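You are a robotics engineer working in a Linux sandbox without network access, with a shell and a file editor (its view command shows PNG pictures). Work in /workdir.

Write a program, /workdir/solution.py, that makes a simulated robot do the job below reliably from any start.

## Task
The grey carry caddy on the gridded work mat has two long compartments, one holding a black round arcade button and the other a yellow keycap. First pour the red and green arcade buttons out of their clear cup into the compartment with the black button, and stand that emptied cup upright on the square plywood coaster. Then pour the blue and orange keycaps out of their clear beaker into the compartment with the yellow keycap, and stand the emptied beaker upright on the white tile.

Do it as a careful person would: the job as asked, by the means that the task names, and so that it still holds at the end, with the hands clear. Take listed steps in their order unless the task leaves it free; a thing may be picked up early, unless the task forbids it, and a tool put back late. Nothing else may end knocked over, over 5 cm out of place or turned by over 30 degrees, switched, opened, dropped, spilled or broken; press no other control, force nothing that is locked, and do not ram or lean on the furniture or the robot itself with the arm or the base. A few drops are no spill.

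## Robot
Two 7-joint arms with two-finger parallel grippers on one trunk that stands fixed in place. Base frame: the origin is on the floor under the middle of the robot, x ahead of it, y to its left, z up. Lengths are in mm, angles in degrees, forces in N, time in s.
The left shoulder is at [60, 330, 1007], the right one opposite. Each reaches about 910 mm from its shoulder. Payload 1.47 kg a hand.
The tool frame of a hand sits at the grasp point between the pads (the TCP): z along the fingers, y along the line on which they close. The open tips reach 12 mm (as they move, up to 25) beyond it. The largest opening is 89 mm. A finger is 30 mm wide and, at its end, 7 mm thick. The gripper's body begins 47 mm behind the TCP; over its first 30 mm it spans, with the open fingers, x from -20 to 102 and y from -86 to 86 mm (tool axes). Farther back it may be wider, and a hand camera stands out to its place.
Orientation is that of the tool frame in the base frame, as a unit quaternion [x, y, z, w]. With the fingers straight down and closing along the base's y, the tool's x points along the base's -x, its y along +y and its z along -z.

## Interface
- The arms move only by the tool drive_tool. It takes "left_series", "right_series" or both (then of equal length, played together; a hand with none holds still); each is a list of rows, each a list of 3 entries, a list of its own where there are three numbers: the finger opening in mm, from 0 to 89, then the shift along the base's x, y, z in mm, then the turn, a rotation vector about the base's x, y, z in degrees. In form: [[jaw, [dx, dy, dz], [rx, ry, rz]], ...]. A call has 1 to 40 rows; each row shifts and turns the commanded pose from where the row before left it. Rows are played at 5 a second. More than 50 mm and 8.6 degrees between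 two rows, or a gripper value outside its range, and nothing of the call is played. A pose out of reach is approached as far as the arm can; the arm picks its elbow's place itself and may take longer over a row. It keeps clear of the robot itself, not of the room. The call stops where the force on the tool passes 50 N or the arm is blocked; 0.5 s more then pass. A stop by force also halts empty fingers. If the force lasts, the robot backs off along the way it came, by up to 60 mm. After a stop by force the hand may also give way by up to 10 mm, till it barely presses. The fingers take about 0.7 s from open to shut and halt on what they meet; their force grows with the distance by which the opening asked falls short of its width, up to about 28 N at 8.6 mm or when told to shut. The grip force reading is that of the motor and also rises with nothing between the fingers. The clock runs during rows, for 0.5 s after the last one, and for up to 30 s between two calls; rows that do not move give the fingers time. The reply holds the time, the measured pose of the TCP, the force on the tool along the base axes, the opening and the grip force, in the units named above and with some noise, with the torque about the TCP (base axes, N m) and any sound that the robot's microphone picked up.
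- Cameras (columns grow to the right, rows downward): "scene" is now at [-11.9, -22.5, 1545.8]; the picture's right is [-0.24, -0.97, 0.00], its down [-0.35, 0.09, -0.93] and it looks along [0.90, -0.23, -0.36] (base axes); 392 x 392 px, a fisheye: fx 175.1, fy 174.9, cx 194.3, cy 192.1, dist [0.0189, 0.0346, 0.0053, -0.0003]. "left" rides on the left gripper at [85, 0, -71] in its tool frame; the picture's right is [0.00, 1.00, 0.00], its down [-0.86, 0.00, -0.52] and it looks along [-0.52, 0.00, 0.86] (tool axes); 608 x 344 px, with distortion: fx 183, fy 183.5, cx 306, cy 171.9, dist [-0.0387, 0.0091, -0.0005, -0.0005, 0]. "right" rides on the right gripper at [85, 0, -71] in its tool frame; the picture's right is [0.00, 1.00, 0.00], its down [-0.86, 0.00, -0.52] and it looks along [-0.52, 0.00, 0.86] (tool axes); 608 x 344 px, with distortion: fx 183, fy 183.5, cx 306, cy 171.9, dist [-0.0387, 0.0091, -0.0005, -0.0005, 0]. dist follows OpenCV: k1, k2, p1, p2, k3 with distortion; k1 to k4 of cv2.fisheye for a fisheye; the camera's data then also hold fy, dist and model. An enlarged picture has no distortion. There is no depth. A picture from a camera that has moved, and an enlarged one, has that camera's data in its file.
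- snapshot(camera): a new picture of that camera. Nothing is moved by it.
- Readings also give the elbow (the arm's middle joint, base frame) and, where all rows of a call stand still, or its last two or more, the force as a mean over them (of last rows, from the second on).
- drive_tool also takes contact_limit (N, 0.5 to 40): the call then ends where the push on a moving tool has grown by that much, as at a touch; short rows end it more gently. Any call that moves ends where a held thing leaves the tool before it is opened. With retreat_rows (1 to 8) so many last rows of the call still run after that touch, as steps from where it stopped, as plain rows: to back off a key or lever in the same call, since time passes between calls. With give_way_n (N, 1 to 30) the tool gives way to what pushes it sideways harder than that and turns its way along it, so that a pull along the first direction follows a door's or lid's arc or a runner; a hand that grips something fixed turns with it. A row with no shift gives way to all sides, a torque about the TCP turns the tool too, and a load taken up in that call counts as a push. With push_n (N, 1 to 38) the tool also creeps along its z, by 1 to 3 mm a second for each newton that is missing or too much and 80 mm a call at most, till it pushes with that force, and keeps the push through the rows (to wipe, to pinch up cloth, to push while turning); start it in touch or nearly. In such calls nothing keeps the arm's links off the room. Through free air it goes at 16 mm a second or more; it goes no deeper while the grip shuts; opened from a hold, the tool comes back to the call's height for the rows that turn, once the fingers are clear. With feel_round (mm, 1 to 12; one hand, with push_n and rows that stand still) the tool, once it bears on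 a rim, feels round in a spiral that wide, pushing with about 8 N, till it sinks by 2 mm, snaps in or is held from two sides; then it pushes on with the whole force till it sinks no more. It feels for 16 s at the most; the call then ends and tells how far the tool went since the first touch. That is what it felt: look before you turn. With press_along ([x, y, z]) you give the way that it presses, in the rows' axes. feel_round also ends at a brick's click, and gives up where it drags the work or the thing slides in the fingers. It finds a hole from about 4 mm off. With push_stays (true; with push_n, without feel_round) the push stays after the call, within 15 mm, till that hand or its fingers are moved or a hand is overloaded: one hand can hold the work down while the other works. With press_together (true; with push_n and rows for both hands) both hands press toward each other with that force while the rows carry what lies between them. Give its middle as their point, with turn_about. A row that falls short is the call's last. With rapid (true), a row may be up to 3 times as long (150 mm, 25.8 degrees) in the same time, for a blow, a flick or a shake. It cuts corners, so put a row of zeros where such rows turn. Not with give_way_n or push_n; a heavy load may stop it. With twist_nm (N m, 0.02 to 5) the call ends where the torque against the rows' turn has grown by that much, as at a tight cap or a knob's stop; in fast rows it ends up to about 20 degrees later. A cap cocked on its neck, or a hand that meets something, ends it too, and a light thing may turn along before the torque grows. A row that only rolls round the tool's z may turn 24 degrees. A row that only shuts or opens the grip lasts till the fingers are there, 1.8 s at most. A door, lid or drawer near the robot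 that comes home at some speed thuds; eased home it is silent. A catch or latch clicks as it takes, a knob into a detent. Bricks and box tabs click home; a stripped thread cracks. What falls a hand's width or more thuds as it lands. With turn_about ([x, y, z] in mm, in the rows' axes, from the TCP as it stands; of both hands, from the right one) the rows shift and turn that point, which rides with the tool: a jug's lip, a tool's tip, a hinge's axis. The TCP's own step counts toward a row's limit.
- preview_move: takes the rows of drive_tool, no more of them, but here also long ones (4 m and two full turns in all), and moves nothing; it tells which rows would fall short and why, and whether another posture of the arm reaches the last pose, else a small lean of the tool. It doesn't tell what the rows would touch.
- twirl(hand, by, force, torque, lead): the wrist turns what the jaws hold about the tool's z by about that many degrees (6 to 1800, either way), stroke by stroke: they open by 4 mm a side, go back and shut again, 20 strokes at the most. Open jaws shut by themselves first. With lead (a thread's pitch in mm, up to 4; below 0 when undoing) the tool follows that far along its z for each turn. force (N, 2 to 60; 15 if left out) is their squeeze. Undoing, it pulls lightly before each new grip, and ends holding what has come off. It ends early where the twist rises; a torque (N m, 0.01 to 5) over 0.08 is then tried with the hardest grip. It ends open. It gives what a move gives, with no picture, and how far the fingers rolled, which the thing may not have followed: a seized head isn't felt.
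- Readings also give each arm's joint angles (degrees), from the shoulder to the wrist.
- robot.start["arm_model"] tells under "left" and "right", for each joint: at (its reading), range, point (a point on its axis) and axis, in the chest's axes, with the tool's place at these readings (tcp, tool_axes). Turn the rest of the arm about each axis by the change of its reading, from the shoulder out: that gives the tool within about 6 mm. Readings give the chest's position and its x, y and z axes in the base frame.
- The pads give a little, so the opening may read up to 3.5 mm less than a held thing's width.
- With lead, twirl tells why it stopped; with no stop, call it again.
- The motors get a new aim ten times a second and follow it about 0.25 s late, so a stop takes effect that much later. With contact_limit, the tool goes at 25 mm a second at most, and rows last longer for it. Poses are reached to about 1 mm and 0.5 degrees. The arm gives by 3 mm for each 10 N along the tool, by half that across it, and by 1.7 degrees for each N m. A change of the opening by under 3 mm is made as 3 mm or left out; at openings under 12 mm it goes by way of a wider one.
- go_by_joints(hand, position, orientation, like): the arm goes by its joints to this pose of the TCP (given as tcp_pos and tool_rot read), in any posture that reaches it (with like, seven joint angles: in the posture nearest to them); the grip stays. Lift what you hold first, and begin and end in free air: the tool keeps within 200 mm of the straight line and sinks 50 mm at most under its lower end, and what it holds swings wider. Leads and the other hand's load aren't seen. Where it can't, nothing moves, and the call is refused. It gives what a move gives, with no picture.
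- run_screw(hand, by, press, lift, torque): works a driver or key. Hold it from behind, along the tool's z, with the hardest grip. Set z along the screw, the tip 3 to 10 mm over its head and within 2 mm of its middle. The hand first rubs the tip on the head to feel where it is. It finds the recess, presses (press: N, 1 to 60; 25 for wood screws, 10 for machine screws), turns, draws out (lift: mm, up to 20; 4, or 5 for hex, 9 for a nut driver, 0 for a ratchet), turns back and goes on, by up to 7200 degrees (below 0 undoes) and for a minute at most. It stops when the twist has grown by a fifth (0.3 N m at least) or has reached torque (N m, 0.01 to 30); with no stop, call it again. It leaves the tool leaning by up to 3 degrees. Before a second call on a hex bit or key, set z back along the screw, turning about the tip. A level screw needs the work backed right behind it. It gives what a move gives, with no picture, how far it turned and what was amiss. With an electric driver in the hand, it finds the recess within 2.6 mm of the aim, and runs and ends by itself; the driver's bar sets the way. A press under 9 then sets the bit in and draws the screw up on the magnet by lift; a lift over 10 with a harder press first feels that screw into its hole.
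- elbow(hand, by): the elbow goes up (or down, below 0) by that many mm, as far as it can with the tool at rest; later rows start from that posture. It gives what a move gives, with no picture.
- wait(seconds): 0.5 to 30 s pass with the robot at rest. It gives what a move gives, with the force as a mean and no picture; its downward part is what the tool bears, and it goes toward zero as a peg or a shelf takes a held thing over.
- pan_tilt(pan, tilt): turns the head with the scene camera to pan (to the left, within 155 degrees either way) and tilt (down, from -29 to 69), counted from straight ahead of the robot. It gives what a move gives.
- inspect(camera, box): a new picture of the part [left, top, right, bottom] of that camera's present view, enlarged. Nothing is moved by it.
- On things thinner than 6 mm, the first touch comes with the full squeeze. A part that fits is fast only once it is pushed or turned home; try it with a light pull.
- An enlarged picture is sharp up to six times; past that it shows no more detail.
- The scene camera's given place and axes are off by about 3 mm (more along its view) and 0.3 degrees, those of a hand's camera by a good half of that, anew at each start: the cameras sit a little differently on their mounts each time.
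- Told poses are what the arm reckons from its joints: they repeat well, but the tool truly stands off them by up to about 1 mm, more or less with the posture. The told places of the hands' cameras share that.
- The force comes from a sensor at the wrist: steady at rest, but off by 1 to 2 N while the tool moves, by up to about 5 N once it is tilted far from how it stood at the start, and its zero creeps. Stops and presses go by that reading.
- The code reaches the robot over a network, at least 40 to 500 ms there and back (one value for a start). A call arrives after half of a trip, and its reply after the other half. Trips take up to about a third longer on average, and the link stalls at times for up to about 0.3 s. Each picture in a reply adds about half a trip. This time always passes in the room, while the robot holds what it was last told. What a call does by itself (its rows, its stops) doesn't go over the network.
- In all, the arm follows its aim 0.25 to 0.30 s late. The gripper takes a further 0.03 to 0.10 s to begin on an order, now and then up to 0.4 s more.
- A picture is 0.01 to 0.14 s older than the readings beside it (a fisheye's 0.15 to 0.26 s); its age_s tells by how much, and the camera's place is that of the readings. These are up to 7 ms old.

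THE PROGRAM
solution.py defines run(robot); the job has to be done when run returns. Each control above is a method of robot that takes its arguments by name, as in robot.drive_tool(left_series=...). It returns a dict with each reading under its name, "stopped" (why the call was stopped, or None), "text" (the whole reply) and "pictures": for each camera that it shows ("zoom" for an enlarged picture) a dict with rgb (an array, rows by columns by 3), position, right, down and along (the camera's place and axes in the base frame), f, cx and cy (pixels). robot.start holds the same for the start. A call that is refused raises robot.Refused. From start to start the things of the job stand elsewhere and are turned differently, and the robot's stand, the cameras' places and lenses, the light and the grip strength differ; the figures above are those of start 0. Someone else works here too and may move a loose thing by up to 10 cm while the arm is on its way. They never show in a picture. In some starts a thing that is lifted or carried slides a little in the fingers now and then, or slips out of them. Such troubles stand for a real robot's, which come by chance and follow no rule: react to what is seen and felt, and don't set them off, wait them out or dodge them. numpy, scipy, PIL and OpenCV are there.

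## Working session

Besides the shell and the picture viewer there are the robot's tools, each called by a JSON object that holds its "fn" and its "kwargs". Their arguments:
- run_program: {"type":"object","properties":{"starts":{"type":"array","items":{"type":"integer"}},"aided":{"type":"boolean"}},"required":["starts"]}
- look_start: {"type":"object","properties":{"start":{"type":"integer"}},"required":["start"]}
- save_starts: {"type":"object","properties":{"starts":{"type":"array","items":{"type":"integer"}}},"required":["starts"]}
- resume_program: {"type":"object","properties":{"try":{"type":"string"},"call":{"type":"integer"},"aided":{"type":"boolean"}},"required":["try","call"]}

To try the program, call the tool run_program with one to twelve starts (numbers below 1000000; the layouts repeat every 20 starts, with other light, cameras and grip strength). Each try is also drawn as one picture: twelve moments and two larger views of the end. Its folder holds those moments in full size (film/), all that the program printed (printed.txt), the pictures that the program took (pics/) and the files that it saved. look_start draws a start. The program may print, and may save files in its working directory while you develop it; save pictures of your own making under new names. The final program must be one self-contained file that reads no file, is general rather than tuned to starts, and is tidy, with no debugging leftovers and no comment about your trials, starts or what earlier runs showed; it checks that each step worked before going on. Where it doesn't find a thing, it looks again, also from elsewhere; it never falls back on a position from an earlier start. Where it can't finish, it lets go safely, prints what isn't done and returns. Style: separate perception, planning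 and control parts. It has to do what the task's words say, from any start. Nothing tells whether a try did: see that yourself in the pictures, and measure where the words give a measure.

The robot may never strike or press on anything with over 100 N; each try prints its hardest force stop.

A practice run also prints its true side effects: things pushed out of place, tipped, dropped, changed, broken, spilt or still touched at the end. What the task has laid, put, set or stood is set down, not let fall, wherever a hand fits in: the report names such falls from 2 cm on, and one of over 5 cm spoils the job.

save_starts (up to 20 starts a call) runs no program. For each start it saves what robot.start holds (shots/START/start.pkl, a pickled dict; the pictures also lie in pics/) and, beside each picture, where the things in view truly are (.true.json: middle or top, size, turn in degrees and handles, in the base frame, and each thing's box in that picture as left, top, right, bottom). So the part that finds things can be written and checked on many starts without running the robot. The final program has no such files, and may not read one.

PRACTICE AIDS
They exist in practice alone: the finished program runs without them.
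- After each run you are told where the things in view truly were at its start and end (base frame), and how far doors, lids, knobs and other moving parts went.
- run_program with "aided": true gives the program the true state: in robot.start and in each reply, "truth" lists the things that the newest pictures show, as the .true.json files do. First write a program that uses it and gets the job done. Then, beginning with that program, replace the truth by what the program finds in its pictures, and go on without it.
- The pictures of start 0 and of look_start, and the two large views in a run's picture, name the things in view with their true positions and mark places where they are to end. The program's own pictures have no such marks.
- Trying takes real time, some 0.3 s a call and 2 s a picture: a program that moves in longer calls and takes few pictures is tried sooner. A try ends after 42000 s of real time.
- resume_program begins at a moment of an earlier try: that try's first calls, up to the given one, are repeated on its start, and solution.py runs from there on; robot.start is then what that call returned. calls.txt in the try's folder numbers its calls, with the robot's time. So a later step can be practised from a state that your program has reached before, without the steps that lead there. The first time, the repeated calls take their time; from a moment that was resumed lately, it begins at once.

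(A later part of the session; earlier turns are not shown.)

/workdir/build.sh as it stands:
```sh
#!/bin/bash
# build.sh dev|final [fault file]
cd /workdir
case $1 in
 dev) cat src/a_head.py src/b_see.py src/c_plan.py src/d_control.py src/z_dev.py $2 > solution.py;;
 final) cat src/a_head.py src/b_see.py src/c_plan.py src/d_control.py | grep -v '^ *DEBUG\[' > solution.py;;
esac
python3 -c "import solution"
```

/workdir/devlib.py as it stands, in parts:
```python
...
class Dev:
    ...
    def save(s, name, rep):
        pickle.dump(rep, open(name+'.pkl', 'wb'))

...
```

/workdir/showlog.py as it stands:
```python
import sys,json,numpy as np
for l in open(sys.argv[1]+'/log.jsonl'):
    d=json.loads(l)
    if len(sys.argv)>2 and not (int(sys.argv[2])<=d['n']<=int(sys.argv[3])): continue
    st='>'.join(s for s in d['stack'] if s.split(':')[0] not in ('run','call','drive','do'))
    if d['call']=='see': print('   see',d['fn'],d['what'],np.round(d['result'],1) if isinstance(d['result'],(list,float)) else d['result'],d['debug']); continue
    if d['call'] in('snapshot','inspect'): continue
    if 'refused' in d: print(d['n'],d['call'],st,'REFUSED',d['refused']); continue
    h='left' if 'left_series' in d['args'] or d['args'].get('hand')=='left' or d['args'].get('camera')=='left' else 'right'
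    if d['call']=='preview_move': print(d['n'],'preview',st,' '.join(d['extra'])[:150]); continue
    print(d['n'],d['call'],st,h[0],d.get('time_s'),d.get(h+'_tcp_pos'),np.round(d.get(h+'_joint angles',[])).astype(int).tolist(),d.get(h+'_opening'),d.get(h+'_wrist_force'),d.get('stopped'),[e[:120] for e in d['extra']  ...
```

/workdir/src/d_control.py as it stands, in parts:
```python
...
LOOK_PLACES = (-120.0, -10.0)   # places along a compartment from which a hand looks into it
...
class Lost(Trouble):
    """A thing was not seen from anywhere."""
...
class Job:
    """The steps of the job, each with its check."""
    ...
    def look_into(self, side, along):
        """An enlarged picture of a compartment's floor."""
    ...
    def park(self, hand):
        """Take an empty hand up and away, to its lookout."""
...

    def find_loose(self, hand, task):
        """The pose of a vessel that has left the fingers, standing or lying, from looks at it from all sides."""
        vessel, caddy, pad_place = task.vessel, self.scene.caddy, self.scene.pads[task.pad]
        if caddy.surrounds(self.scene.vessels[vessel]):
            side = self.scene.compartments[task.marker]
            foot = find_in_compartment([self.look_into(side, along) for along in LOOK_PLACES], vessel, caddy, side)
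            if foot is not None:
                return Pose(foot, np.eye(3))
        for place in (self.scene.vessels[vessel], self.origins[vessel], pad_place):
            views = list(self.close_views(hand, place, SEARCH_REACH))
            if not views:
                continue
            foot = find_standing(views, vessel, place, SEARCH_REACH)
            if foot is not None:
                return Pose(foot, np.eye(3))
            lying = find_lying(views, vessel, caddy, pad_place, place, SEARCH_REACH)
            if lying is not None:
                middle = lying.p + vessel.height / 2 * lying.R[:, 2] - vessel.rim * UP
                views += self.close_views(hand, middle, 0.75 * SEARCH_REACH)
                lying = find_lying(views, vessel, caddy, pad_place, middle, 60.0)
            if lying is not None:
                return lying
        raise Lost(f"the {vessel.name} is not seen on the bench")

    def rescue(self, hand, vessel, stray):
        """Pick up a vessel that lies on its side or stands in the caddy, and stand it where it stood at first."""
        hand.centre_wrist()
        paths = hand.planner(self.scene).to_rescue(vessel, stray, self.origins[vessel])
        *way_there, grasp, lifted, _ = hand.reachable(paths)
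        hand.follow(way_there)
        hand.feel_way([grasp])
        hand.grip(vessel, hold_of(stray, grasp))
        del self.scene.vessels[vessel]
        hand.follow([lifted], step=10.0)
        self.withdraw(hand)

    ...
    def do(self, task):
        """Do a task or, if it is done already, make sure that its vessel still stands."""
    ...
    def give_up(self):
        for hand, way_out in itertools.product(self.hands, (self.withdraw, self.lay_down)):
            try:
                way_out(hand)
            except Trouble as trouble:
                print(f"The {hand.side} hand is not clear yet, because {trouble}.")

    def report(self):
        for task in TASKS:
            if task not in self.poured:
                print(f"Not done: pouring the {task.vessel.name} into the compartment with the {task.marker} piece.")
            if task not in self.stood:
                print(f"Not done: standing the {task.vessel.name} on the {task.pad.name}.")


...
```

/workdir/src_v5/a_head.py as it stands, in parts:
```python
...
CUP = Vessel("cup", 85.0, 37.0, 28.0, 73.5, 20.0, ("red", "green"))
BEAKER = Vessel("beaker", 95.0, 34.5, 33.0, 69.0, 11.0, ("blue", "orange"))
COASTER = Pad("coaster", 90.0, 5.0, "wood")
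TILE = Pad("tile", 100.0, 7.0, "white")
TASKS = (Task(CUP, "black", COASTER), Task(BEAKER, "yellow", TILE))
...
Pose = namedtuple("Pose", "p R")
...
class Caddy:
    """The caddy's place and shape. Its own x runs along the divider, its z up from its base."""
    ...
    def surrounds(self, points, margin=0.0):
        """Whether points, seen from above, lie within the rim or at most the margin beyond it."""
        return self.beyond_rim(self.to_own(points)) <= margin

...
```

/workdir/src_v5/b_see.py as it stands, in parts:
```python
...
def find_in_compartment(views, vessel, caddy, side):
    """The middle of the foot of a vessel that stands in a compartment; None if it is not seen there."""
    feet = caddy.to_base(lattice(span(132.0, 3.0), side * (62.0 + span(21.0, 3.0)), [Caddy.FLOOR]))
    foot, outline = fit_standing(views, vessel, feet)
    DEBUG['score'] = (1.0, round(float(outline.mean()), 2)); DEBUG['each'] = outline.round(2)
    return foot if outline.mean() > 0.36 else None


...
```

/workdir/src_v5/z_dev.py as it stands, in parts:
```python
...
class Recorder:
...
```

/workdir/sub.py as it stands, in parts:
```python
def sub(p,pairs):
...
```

View /workdir/runs/037_start94/film.png

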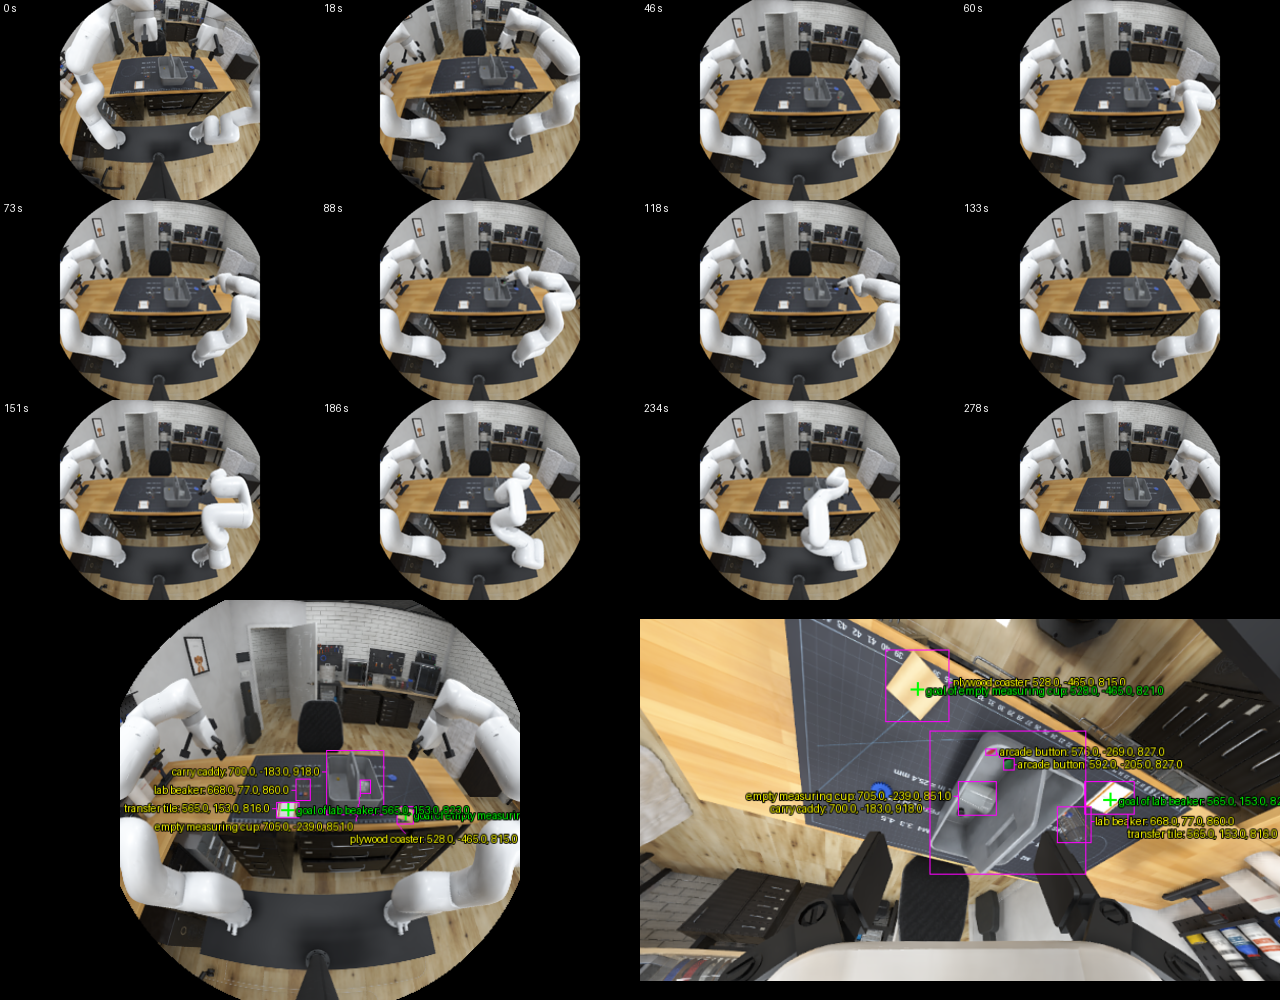

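```bash
cd /workdir && ls runs | tail -60 | tr '\n' ' '; echo; for r in runs/*; do if grep -q "Giving up" $r/printed.txt 2>/dev/null; then echo "$r: $(tr '\n' '|' < $r/printed.txt | cut -c1-170)"; fi; done; ls runs/037_start94/film; cat src/fault_f.py src/fault_q.py; cat sl.sh
```

```text
026_start2 026_start22 026_start82 027_start102 028_start102 029_start102 029_start14 029_start26 029_start52 029_start53 029_start59 029_start62 029_start74 030_start100 030_start89 030_start90 030_start91 030_start92 030_start93 030_start94 030_start95 030_start96 030_start97 030_start98 030_start99 031_start0 031_start11 031_start13 031_start18 031_start2 031_start21 031_start5 031_start6 031_start8 031_start95 032_start2 033_start1 033_start14 033_start3 033_start4 033_start6 033_start9 034_start4 035_start4 036_start103 036_start104 036_start105 036_start106 036_start107 036_start108 036_start109 036_start110 036_start111 036_start112 036_start113 036_start114 037_start106 037_start110 037_start4 037_start94 
runs/012_start43: FAULT mode 0|FAULT drop cup from [ 530. -298.  845.]|Trying again, because the cup is no longer between the fingers.|Trying again, because the cup is not where it was.|Tr
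runs/012_start47: FAULT mode 0|FAULT drop cup from [ 690. -510.  837.]|Trying again, because the cup is no longer between the fingers.|Trying again, because the cup is not where it was.|Tr
runs/012_start49: FAULT mode 1|FAULT drop cup from [ 530. -417.  896.]|Trying again, because the cup is no longer between the fingers.|Trying again, because the cup is not where it was.|Tr
runs/012_start53: FAULT mode 1|Trying again, because the cup is no longer between the fingers.|Trying again, because the cup is not where it was.|Trying again, because the cup is not where
runs/015_start13: FAULT mode 2|FAULT drop cup from [ 697. -282.  852.]|Trying again, because the cup is no longer between the fingers.|Giving up, because the tile was not found.|Not done: 
runs/016_start62: Trying again, because the cup is no longer between the fingers.|Giving up, because the cup is not seen standing upright anywhere.|Not done: standing the cup on the coaste
runs/017_start62: Trying again, because the beaker is no longer between the fingers.|Giving up, because the beaker is not seen standing upright anywhere.|Not done: pouring the beaker into 
runs/018_start1: FAULT drop cup carry [ 612. -332.  995.]|Trying again, because of a forced drop.|Trying again, because the beaker has slid too far in the fingers.|FAULT drop beaker hover
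runs/018_start4: FAULT drop cup hover_over [ 688. -162.  987.]|Trying again, because of a forced drop.|FAULT drop beaker carry [665. 337. 973.]|Trying again, because of a forced drop.|Try
runs/018_start8: FAULT drop cup carry [ 650. -234.  969.]|Trying again, because of a forced drop.|FAULT drop beaker hover_over [ 626.  277. 1030.]|Trying again, because of a forced drop.|
runs/022_start0: TOPPLE cup 71 [ 700. -344.  853.]|Trying again, because of a forced topple.|Trying again, because there is no free way for the right hand.|Trying again, because there is 
runs/022_start13: TOPPLE cup 311 [ 617. -318.  855.]|Trying again, because of a forced topple.|TOPPLE beaker 289 [664. 283. 855.]|Trying again, because of a forced topple.|Trying again, be
runs/022_start2: TOPPLE cup 68 [ 588. -540.  855.]|Trying again, because of a forced topple.|TOPPLE beaker 44 [666.  77. 855.]|Trying again, because of a forced topple.|Giving up, because
runs/022_start5: TOPPLE cup 284 [ 532. -284.  855.]|Trying again, because of a forced topple.|Trying again, because the cup did not touch down where it should.|Trying again, because the c
runs/023_start0: FAULT drop cup carry [ 766. -331.  965.]|Trying again, because of a forced drop.|FAULT drop beaker carry [ 780.  212. 1027.]|Trying again, because of a forced drop.|Tryin
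runs/023_start1: FAULT drop cup hover_over [ 624. -265.  964.]|Trying again, because of a forced drop.|FAULT drop beaker carry [ 627.  212. 1029.]|Trying again, because of a forced drop.|
runs/024_start74: Trying again, because the cup is no longer between the fingers.|Giving up, because the cup is not seen on the bench.|Not done: pouring the cup into the compartment with t
runs/026_start102: Trying again, because the cup is no longer between the fingers.|Trying again, because go_by_joints was refused: it found no way there; nothing moved.|Trying again, becaus
runs/031_start2: Trying again, because the beaker is no longer between the fingers.|Trying again, because there is no free way for the left hand.|Trying again, because there is no free wa
runs/031_start6: Trying again, because the cup is no longer between the fingers.|Trying again, because there is no free way for the right hand.|Trying again, because there is no free way 
runs/033_start1: DROP cup [  1. -66. 162.]|Trying again, because of a forced drop.|DROP beaker [ 34.  69. 163.]|Trying again, because of a forced drop.|Giving up, because the beaker is no
runs/033_start14: DROP cup [  1. -70. 164.]|Trying again, because of a forced drop.|Giving up, because the cup is not seen on the bench.|Not done: standing the cup on the coaster.|Not done
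runs/033_start3: DROP cup [  4. -65. 169.]|Trying again, because of a forced drop.|Giving up, because the cup is not seen on the bench.|Not done: standing the cup on the coaster.|Not done
runs/033_start4: DROP cup [  1. -69. 164.]|Trying again, because of a forced drop.|Giving up, because the cup is not seen on the bench.|Not done: standing the cup on the coaster.|Not done
runs/033_start6: DROP cup [  1. -69. 163.]|Trying again, because of a forced drop.|Giving up, because the cup is not seen on the bench.|Not done: standing the cup on the coaster.|Not done
runs/033_start9: DROP cup [  4. -64. 162.]|Trying again, because of a forced drop.|Giving up, because the cup is not seen on the bench.|Not done: standing the cup on the coaster.|Not done
runs/036_start106: Trying again, because the cup is not where it was.|Trying again, because the cup is not where it was.|Trying again, because the cup is not where it was.|Trying again, bec
runs/037_start94: Trying again, because the cup is no longer between the fingers.|Giving up, because the cup is not seen on the bench.|Not done: standing the cup on the coaster.|Not done: 
00_0s.png
01_18s.png
02_46s.png
03_60s.png
04_73s.png
05_88s.png
06_118s.png
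07_133s.png
08_151s.png
09_186s.png
10_234s.png
11_278s.png

# ---- injected faults: each emptied vessel is let go once, upright over its compartment
_stand, DONE = Job.stand, set()
def stand(job, hand, task):
    vessel = task.vessel
    if vessel in DONE: return _stand(job, hand, task)
    DONE.add(vessel)
    caddy = job.scene.caddy; own = caddy.to_own(hand.load.p)
    print('DROP', vessel.name, own.round())
    hand.vessel = None; hand.set_jaw(vessel.width + 3.0)
    raise Trouble('of a forced drop')
Job.stand = stand
RECOVERIES = 3

def run(robot):
    global REC
    REC = Recorder(robot)
    job = Job(REC); sc = job.scene
    sc.table = 811.0; sc.caddy = Caddy((702.0, 74.0, 811.0), 0.0)
    sc.vessels = {CUP: np.array([703.0, 5.0, 811.0]), BEAKER: np.array([668.0, 332.0, 811.0])}
    sc.pads = {COASTER: np.array([625.0, -366.0, 816.0]), TILE: np.array([639.0, 482.0, 818.0])}
    sc.compartments = {'black': -1, 'yellow': 1}
    job.origins = {CUP: np.array([656.0, -208.0, 811.0])}
    job.poured.add(TASKS[0])
    try:
        job.do(TASKS[0]); job.report()
    except Trouble as t: print('gave up', t); job.give_up()
    finally: REC.log.close()
RECOVERIES = 2
#!/bin/bash
python3 showlog.py $@ | grep -v "preview\|pan_tilt" | sed -E 's/(advance|collect):[0-9]+>//; s/>move:[0-9]+//; s/:[0-9]+//g; s/<genexpr>>//; s/\[-?[0-9]+(, -?[0-9]+){6}\]//; s/drive_tool //; s/; the commanded pose is now the measured one//; s/ None \[\]//' | cut -c1-200
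```

```bash
cd /workdir && for r in 033_start1 033_start14 033_start3 033_start6 033_start9 024_start74 037_start94; do echo $r; ls runs/$r/pics | grep zoom.png | tr '\n' ' '; echo; done; cat mont.py; python3 - <<'E'
from PIL import Image
ims=[]
for r in ['033_start1','033_start14','033_start3','033_start6','033_start9','024_start74','037_start94']:
    im=Image.open(f'/workdir/runs/{r}/film.png'); print(im.size)
    ims.append(im.crop((640,615,1280,985)))
W=Image.new('RGB',(1280,370*4))
for k,im in enumerate(ims): W.paste(im,((k%2)*640,(k//2)*370))
W.save('/workdir/view/a.png')
E
```

```text
033_start1
013_zoom.png 033_zoom.png 039_zoom.png 055_zoom.png 063_zoom.png 067_zoom.png 072_zoom.png 076_zoom.png 123_zoom.png 142_zoom.png 148_zoom.png 163_zoom.png 170_zoom.png 174_zoom.png 179_zoom.png 183_zoom.png 188_zoom.png 192_zoom.png 196_zoom.png 200_zoom.png 205_zoom.png 209_zoom.png 213_zoom.png 217_zoom.png 
033_start14
013_zoom.png 033_zoom.png 039_zoom.png 055_zoom.png 062_zoom.png 067_zoom.png 071_zoom.png 076_zoom.png 081_zoom.png 085_zoom.png 090_zoom.png 094_zoom.png 099_zoom.png 103_zoom.png 108_zoom.png 112_zoom.png 
033_start3
013_zoom.png 032_zoom.png 038_zoom.png 054_zoom.png 061_zoom.png 066_zoom.png 070_zoom.png 075_zoom.png 080_zoom.png 084_zoom.png 089_zoom.png 093_zoom.png 098_zoom.png 102_zoom.png 106_zoom.png 111_zoom.png 
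033_start6
013_zoom.png 032_zoom.png 038_zoom.png 054_zoom.png 061_zoom.png 065_zoom.png 070_zoom.png 074_zoom.png 079_zoom.png 083_zoom.png 088_zoom.png 092_zoom.png 097_zoom.png 101_zoom.png 105_zoom.png 110_zoom.png 
033_start9
013_zoom.png 032_zoom.png 038_zoom.png 054_zoom.png 061_zoom.png 129_zoom.png 134_zoom.png 138_zoom.png 143_zoom.png 147_zoom.png 152_zoom.png 156_zoom.png 161_zoom.png 165_zoom.png 
024_start74

037_start94
018_zoom.png 044_zoom.png 052_zoom.png 073_zoom.png 081_zoom.png 087_zoom.png 092_zoom.png 098_zoom.png 104_zoom.png 109_zoom.png 115_zoom.png 120_zoom.png 126_zoom.png 131_zoom.png 137_zoom.png 142_zoom.png 
import sys
from PIL import Image, ImageDraw
out, cols = sys.argv[1], int(sys.argv[2]); fs = sys.argv[3:]
ims=[Image.open(f).convert('RGB') for f in fs]
w=max(i.width for i in ims); h=max(i.height for i in ims)
W=Image.new('RGB',(w*cols,h*((len(ims)+cols-1)//cols)))
for k,(i,f) in enumerate(zip(ims,fs)):
    ImageDraw.Draw(i).text((3,3),'/'.join(f.split('/')[-3:]).replace('/pics','').replace('.png',''),fill=(255,255,0))
    W.paste(i,(w*(k%cols),h*(k//cols)))
W.save(out)
(1280, 1000)
(1280, 1000)
(1280, 1000)
(1280, 1000)
(1280, 1000)
(1280, 1000)
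(1280, 1000)ls: cannot access 'runs/024_start74/pics': No such file or directory
```

View /workdir/view/a.png

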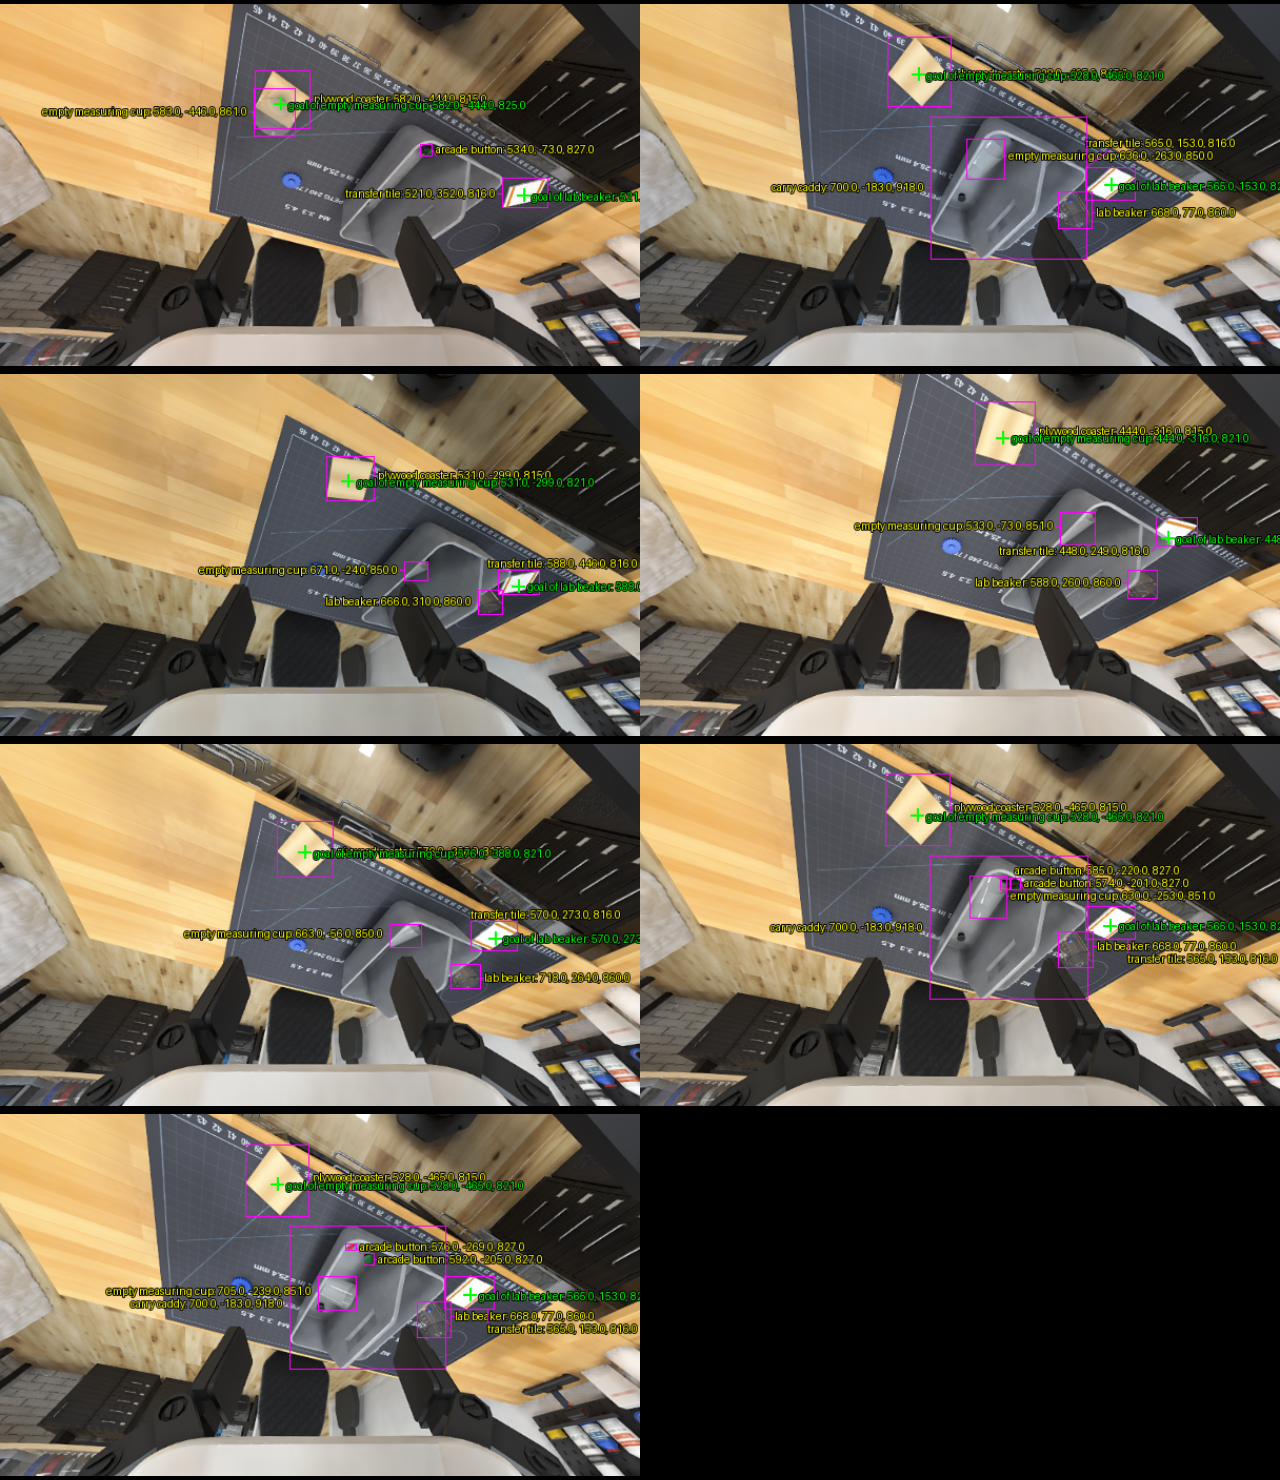

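```bash
cd /workdir && python3 - <<'E'
from PIL import Image, ImageDraw
fs=['033_start1/pics/163','033_start1/pics/170','033_start14/pics/055','033_start14/pics/062','033_start3/pics/054','033_start3/pics/061','033_start6/pics/054','033_start6/pics/061','033_start9/pics/054','033_start9/pics/061','037_start94/pics/081','037_start94/pics/087']
W=Image.new('RGB',(4*400,3*400))
for k,f in enumerate(fs):
    im=Image.open(f'runs/{f}_zoom.png').convert('RGB'); s=400/max(im.size); im=im.resize((int(im.width*s),int(im.height*s)),Image.LANCZOS)
    ImageDraw.Draw(im).text((3,3),f,fill=(255,255,0)); W.paste(im,((k%4)*400,(k//4)*400))
W.save('view/a.png')
E
```

```text
(no output)
```

View /workdir/view/a.png

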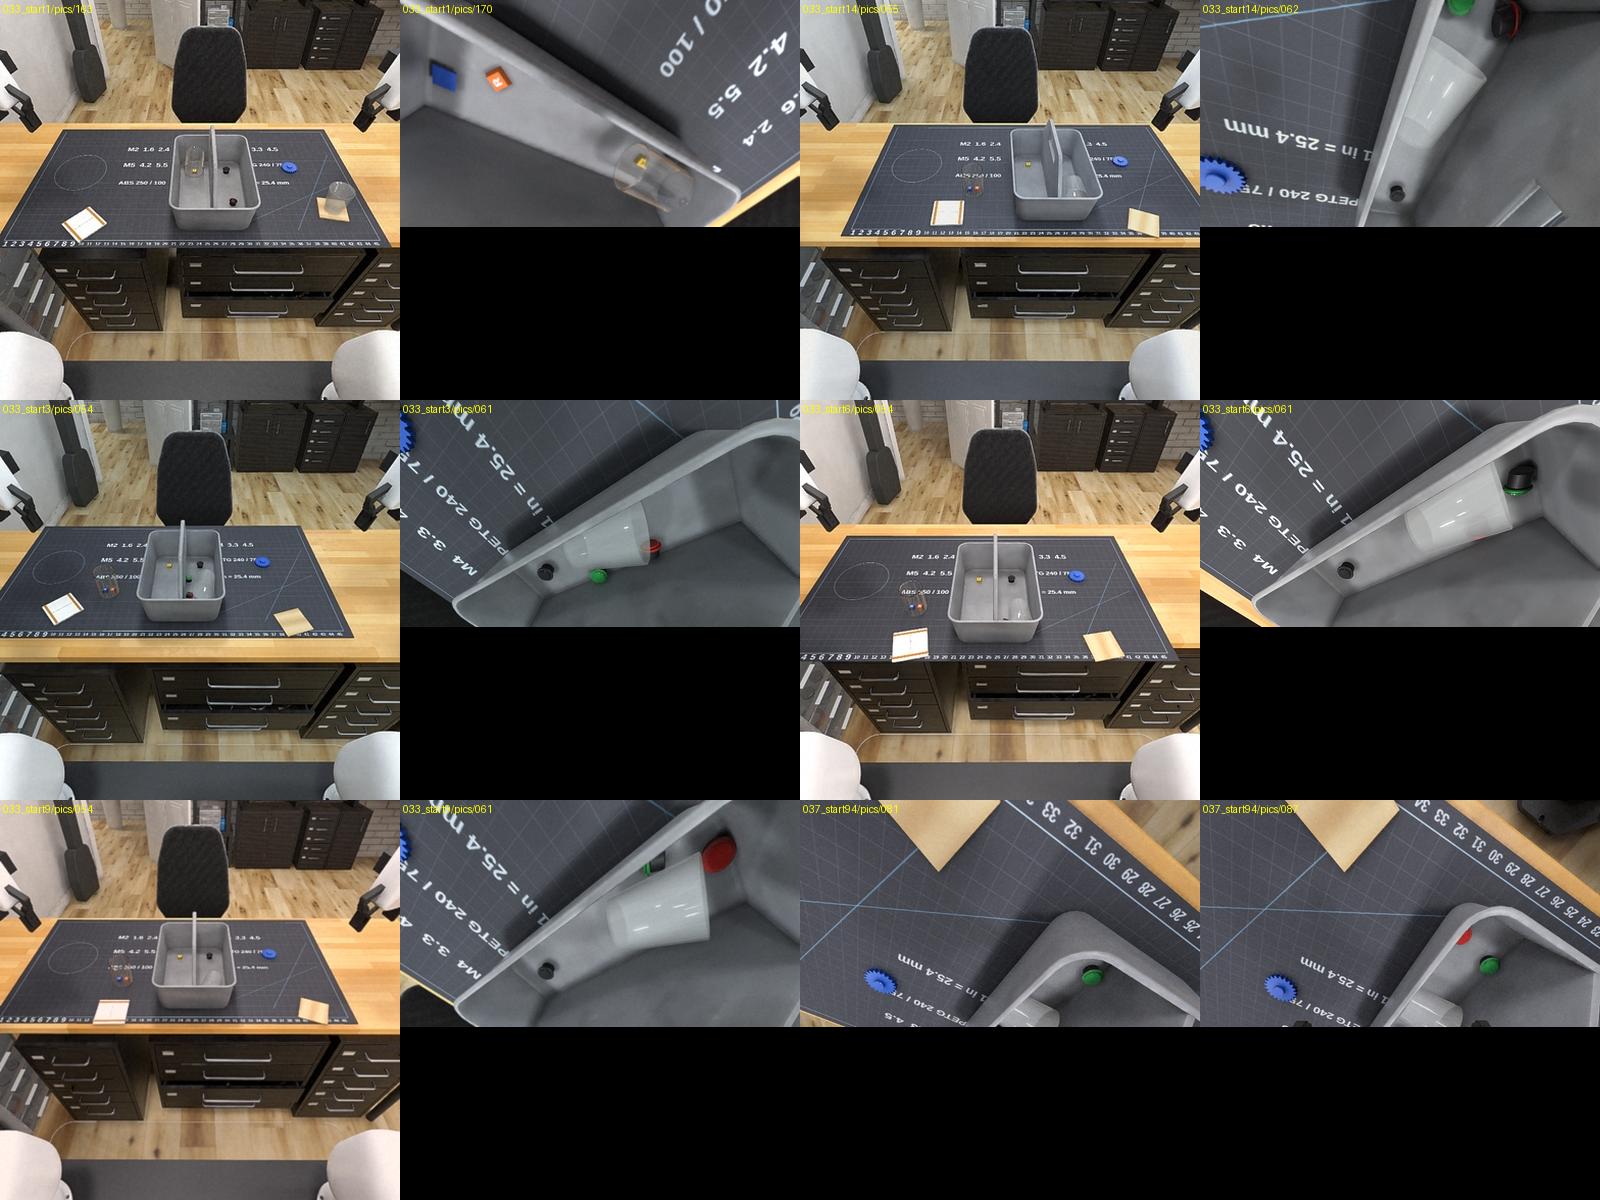

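```bash
cd /workdir && cat sub.py && python3 - <<'E'
from sub import sub
sub('d_control.py', [('''    def find_loose(self, hand, task):
        """The pose of a vessel that has left the fingers, standing or lying, from looks at it from all sides."""
        vessel, caddy, pad_place = task.vessel, self.scene.caddy, self.scene.pads[task.pad]
        if caddy.surrounds(self.scene.vessels[vessel]):
            side = self.scene.compartments[task.marker]
            foot = find_in_compartment([self.look_into(side, along) for along in LOOK_PLACES], vessel, caddy, side)
            if foot is not None:
                return Pose(foot, np.eye(3))
        for place in''', '''    def search_compartment(self, hand, task):
        """The pose of a vessel that stands in its compartment; None if it is not seen there."""
        side = self.scene.compartments[task.marker]
        self.park(hand)
        views = [self.look_into(side, along) for along in LOOK_PLACES]
        foot = find_in_compartment(views, task.vessel, self.scene.caddy, side)
        return None if foot is None else Pose(foot, np.eye(3))

    def search_bench(self, hand, task):
        """The pose of a vessel that stands or lies on the bench, from looks at it from all sides; None if not seen."""
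        vessel, caddy, pad_place = task.vessel, self.scene.caddy, self.scene.pads[task.pad]
        for place in'''),
('''                return lying
        raise Lost(f"the {vessel.name} is not seen on the bench")
''', '''                return lying
        return None

    def find_loose(self, hand, task):
        """The pose of a vessel that has left the fingers, looked for first where it was last known to be."""
        searches = [self.search_bench, self.search_compartment]
        if self.scene.caddy.surrounds(self.scene.vessels[task.vessel]):
            searches.reverse()
        for search in searches:
            found = search(hand, task)
            if found is not None:
                return found
        raise Lost(f"the {task.vessel.name} is seen neither on the bench nor standing in its compartment")
''')])
E
cat > src/fault_q.py <<'E'

def run(robot):
    global REC
    REC = Recorder(robot)
    job = Job(REC); sc = job.scene
    sc.table = 811.0; sc.caddy = Caddy((702.0, 74.0, 811.0), 0.0)
    sc.vessels = {CUP: np.array([625.0, -95.0, 811.0]), BEAKER: np.array([668.0, 332.0, 811.0])}
    sc.pads = {COASTER: np.array([625.0, -366.0, 816.0]), TILE: np.array([639.0, 482.0, 818.0])}
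    sc.compartments = {'black': -1, 'yellow': 1}
    job.origins = {CUP: np.array([656.0, -208.0, 811.0])}
    job.poured.add(TASKS[0])
    try:
        job.do(TASKS[0]); job.report()
    except Trouble as t: print('gave up', t); job.give_up()
    finally: REC.log.close()
RECOVERIES = 2
E
./build.sh dev src/fault_q.py; head -5 runs/035_start4/calls.txt; grep -n "" runs/033_start4/calls.txt | sed -n 40,62p | cut -c1-120; cat runs/035_start4/printed.txt
```

```text
def sub(p,pairs):
    s=open('/workdir/src/'+p).read()
    for a,b in pairs:
        if isinstance(a,tuple):
            i=s.index(a[0]); j=s.index(a[1],i); s=s[:i]+b+s[j:]
        else:
            assert s.count(a)==1,(p,a,s.count(a))
            s=s.replace(a,b)
    open('/workdir/src/'+p,'w').write(s)
1 6.9 s go_by_joints
2 7.0 s snapshot
3 9.0 s drive_tool
4 9.2 s snapshot
5 16.2 s go_by_joints
40:40 110.6 s drive_tool
41:41 112.4 s go_by_joints
42:42 113.5 s pan_tilt
43:43 113.6 s inspect
44:44 113.8 s snapshot
45:45 114.1 s snapshot
46:46 119.7 s preview_move
47:47 123.6 s drive_tool
48:48 123.7 s snapshot
49:49 124.0 s inspect
50:50 124.4 s preview_move
51:51 125.9 s drive_tool
52:52 126.0 s snapshot
53:53 126.3 s inspect
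54:54 126.7 s preview_move
55:55 129.8 s drive_tool
56:56 130.0 s snapshot
57:57 130.2 s inspect
58:58 130.7 s preview_move
59:59 135.4 s drive_tool
60:60 135.5 s snapshot
61:61 135.8 s inspect
62:62 148.5 s preview_move
Not done: pouring the beaker into the compartment with the yellow piece.
Not done: standing the beaker on the tile.
```

{"fn": "resume_program", "kwargs": {"try": "033_start4", "call": 41}}

```text
start 4: the program ran to its end; ended at 366 s after 150 calls; force stops 0; side effects: none; picture: runs/038_start4/film.png
truly, at the start (base frame, mm): empty measuring cup middle [655.0, -208.0, 856.0], turned -90.0 degrees; caddy top [700.0, 13.0, 817.0], turned 0.0 degrees; arcade button middle [655.0, -195.0, 827.0], turned -90.0 degrees; arcade button middle [655.0, -221.0, 827.0], turned -90.0 degrees; plywood coaster middle [625.0, -366.0, 815.0], turned -109.0 degrees; lab beaker middle [668.0, 332.0, 860.0], turned 0.0 degrees; caddy top [700.0, 130.0, 817.0], turned 0.0 degrees; transfer tile middle [639.0, 482.0, 816.0], turned 151.0 degrees
truly, at the end (base frame, mm): empty measuring cup middle [630.0, -365.0, 861.0], turned -133.0 degrees; caddy top [700.0, 13.0, 817.0], turned 0.0 degrees; arcade button middle [562.0, -1.0, 827.0], turned -31.0 degrees; arcade button middle [571.0, 38.0, 827.0], turned 170.0 degrees; plywood coaster middle [625.0, -366.0, 815.0], turned -109.0 degrees; lab beaker middle [668.0, 332.0, 860.0], turned 0.0 degrees; caddy top [700.0, 130.0, 817.0], turned 0.0 degrees; transfer tile middle [639.0, 482.0, 816.0], turned 151.0 degrees
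truly, parts that move: wide cabinet first drawer slides from 0 (shut) to 317 (open) mm: 0 at the start, 0 to 0 on the way, 0 at the end
Not done: pouring the beaker into the compartment with the yellow piece.
Not done: standing the beaker on the tile.
```

```bash
cd /workdir && ./sl.sh runs/038_start4 | grep "see find_\(stand\|lying\|in_comp\)" | cut -c1-150; ./build.sh final && cp solution.py solution_final_v6.py.txt && rm -rf src_v6 && cp -r src src_v6 && wc -l solution.py && awk 'length>120' solution.py | wc -l; grep -n -i "DEBUG\|truth\|open(\|start [0-9]\|trial" solution.py; python3 -m pyflakes solution.py 2>&1 | head; python3 - <<'E'
import ast,re
s=open('/workdir/solution.py').read(); t=ast.parse(s)
names={n.name for n in ast.walk(t) if isinstance(n,(ast.FunctionDef,ast.ClassDef))}|{x.id for n in t.body if isinstance(n,ast.Assign) for x in ast.walk(n) if isinstance(x,ast.Name) and isinstance(x.ctx,ast.Store)}
print([n for n in names if len(re.findall(r'\b'+n+r'\b',s))<2])
E
```

```text
   see find_standing ['cup'] None {'score': [1.0, 0.19], 'each': [0.24, 0.28, 0.1, 0.15]}
   see find_lying ['cup'] None {'score': [1.0, 0.27], 'both': [0.27, 0.04], 'az': 242.0}
   see find_standing ['cup'] None {'score': [1.0, 0.17], 'each': [0.1, 0.32, 0.1]}
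   see find_lying ['cup'] None {'score': [1.0, 0.28], 'both': [0.28, 0.06], 'az': 56.0}
   see find_standing ['cup'] None {'score': [1.0, 0.19], 'each': [0.16, 0.34, 0.03, 0.21]}
   see find_lying ['cup'] None {'score': [1.0, 0.25], 'both': [0.25, 0.09], 'az': 274.0}
   see find_in_compartment ['cup', -1] [696.  -4. 815.] {'score': [1.0, 0.4], 'each': [0.56, 0.23]}
   see find_standing ['cup'] [ 658. -202.  811.] {'score': [1.0, 0.49], 'each': [0.49]}
   see find_standing ['cup'] [ 656. -204.  811.] {'score': [1.0, 0.45], 'each': [0.45]}
   see find_standing ['cup'] [ 656. -204.  811.] {'score': [1.0, 0.38], 'each': [0.38]}
   see find_standing ['cup'] [ 634. -361.  816.] {'score': [1.0, 0.4], 'each': [0.4]}
1437 solution.py
0
python3.13: No module named pyflakes
['run']
```

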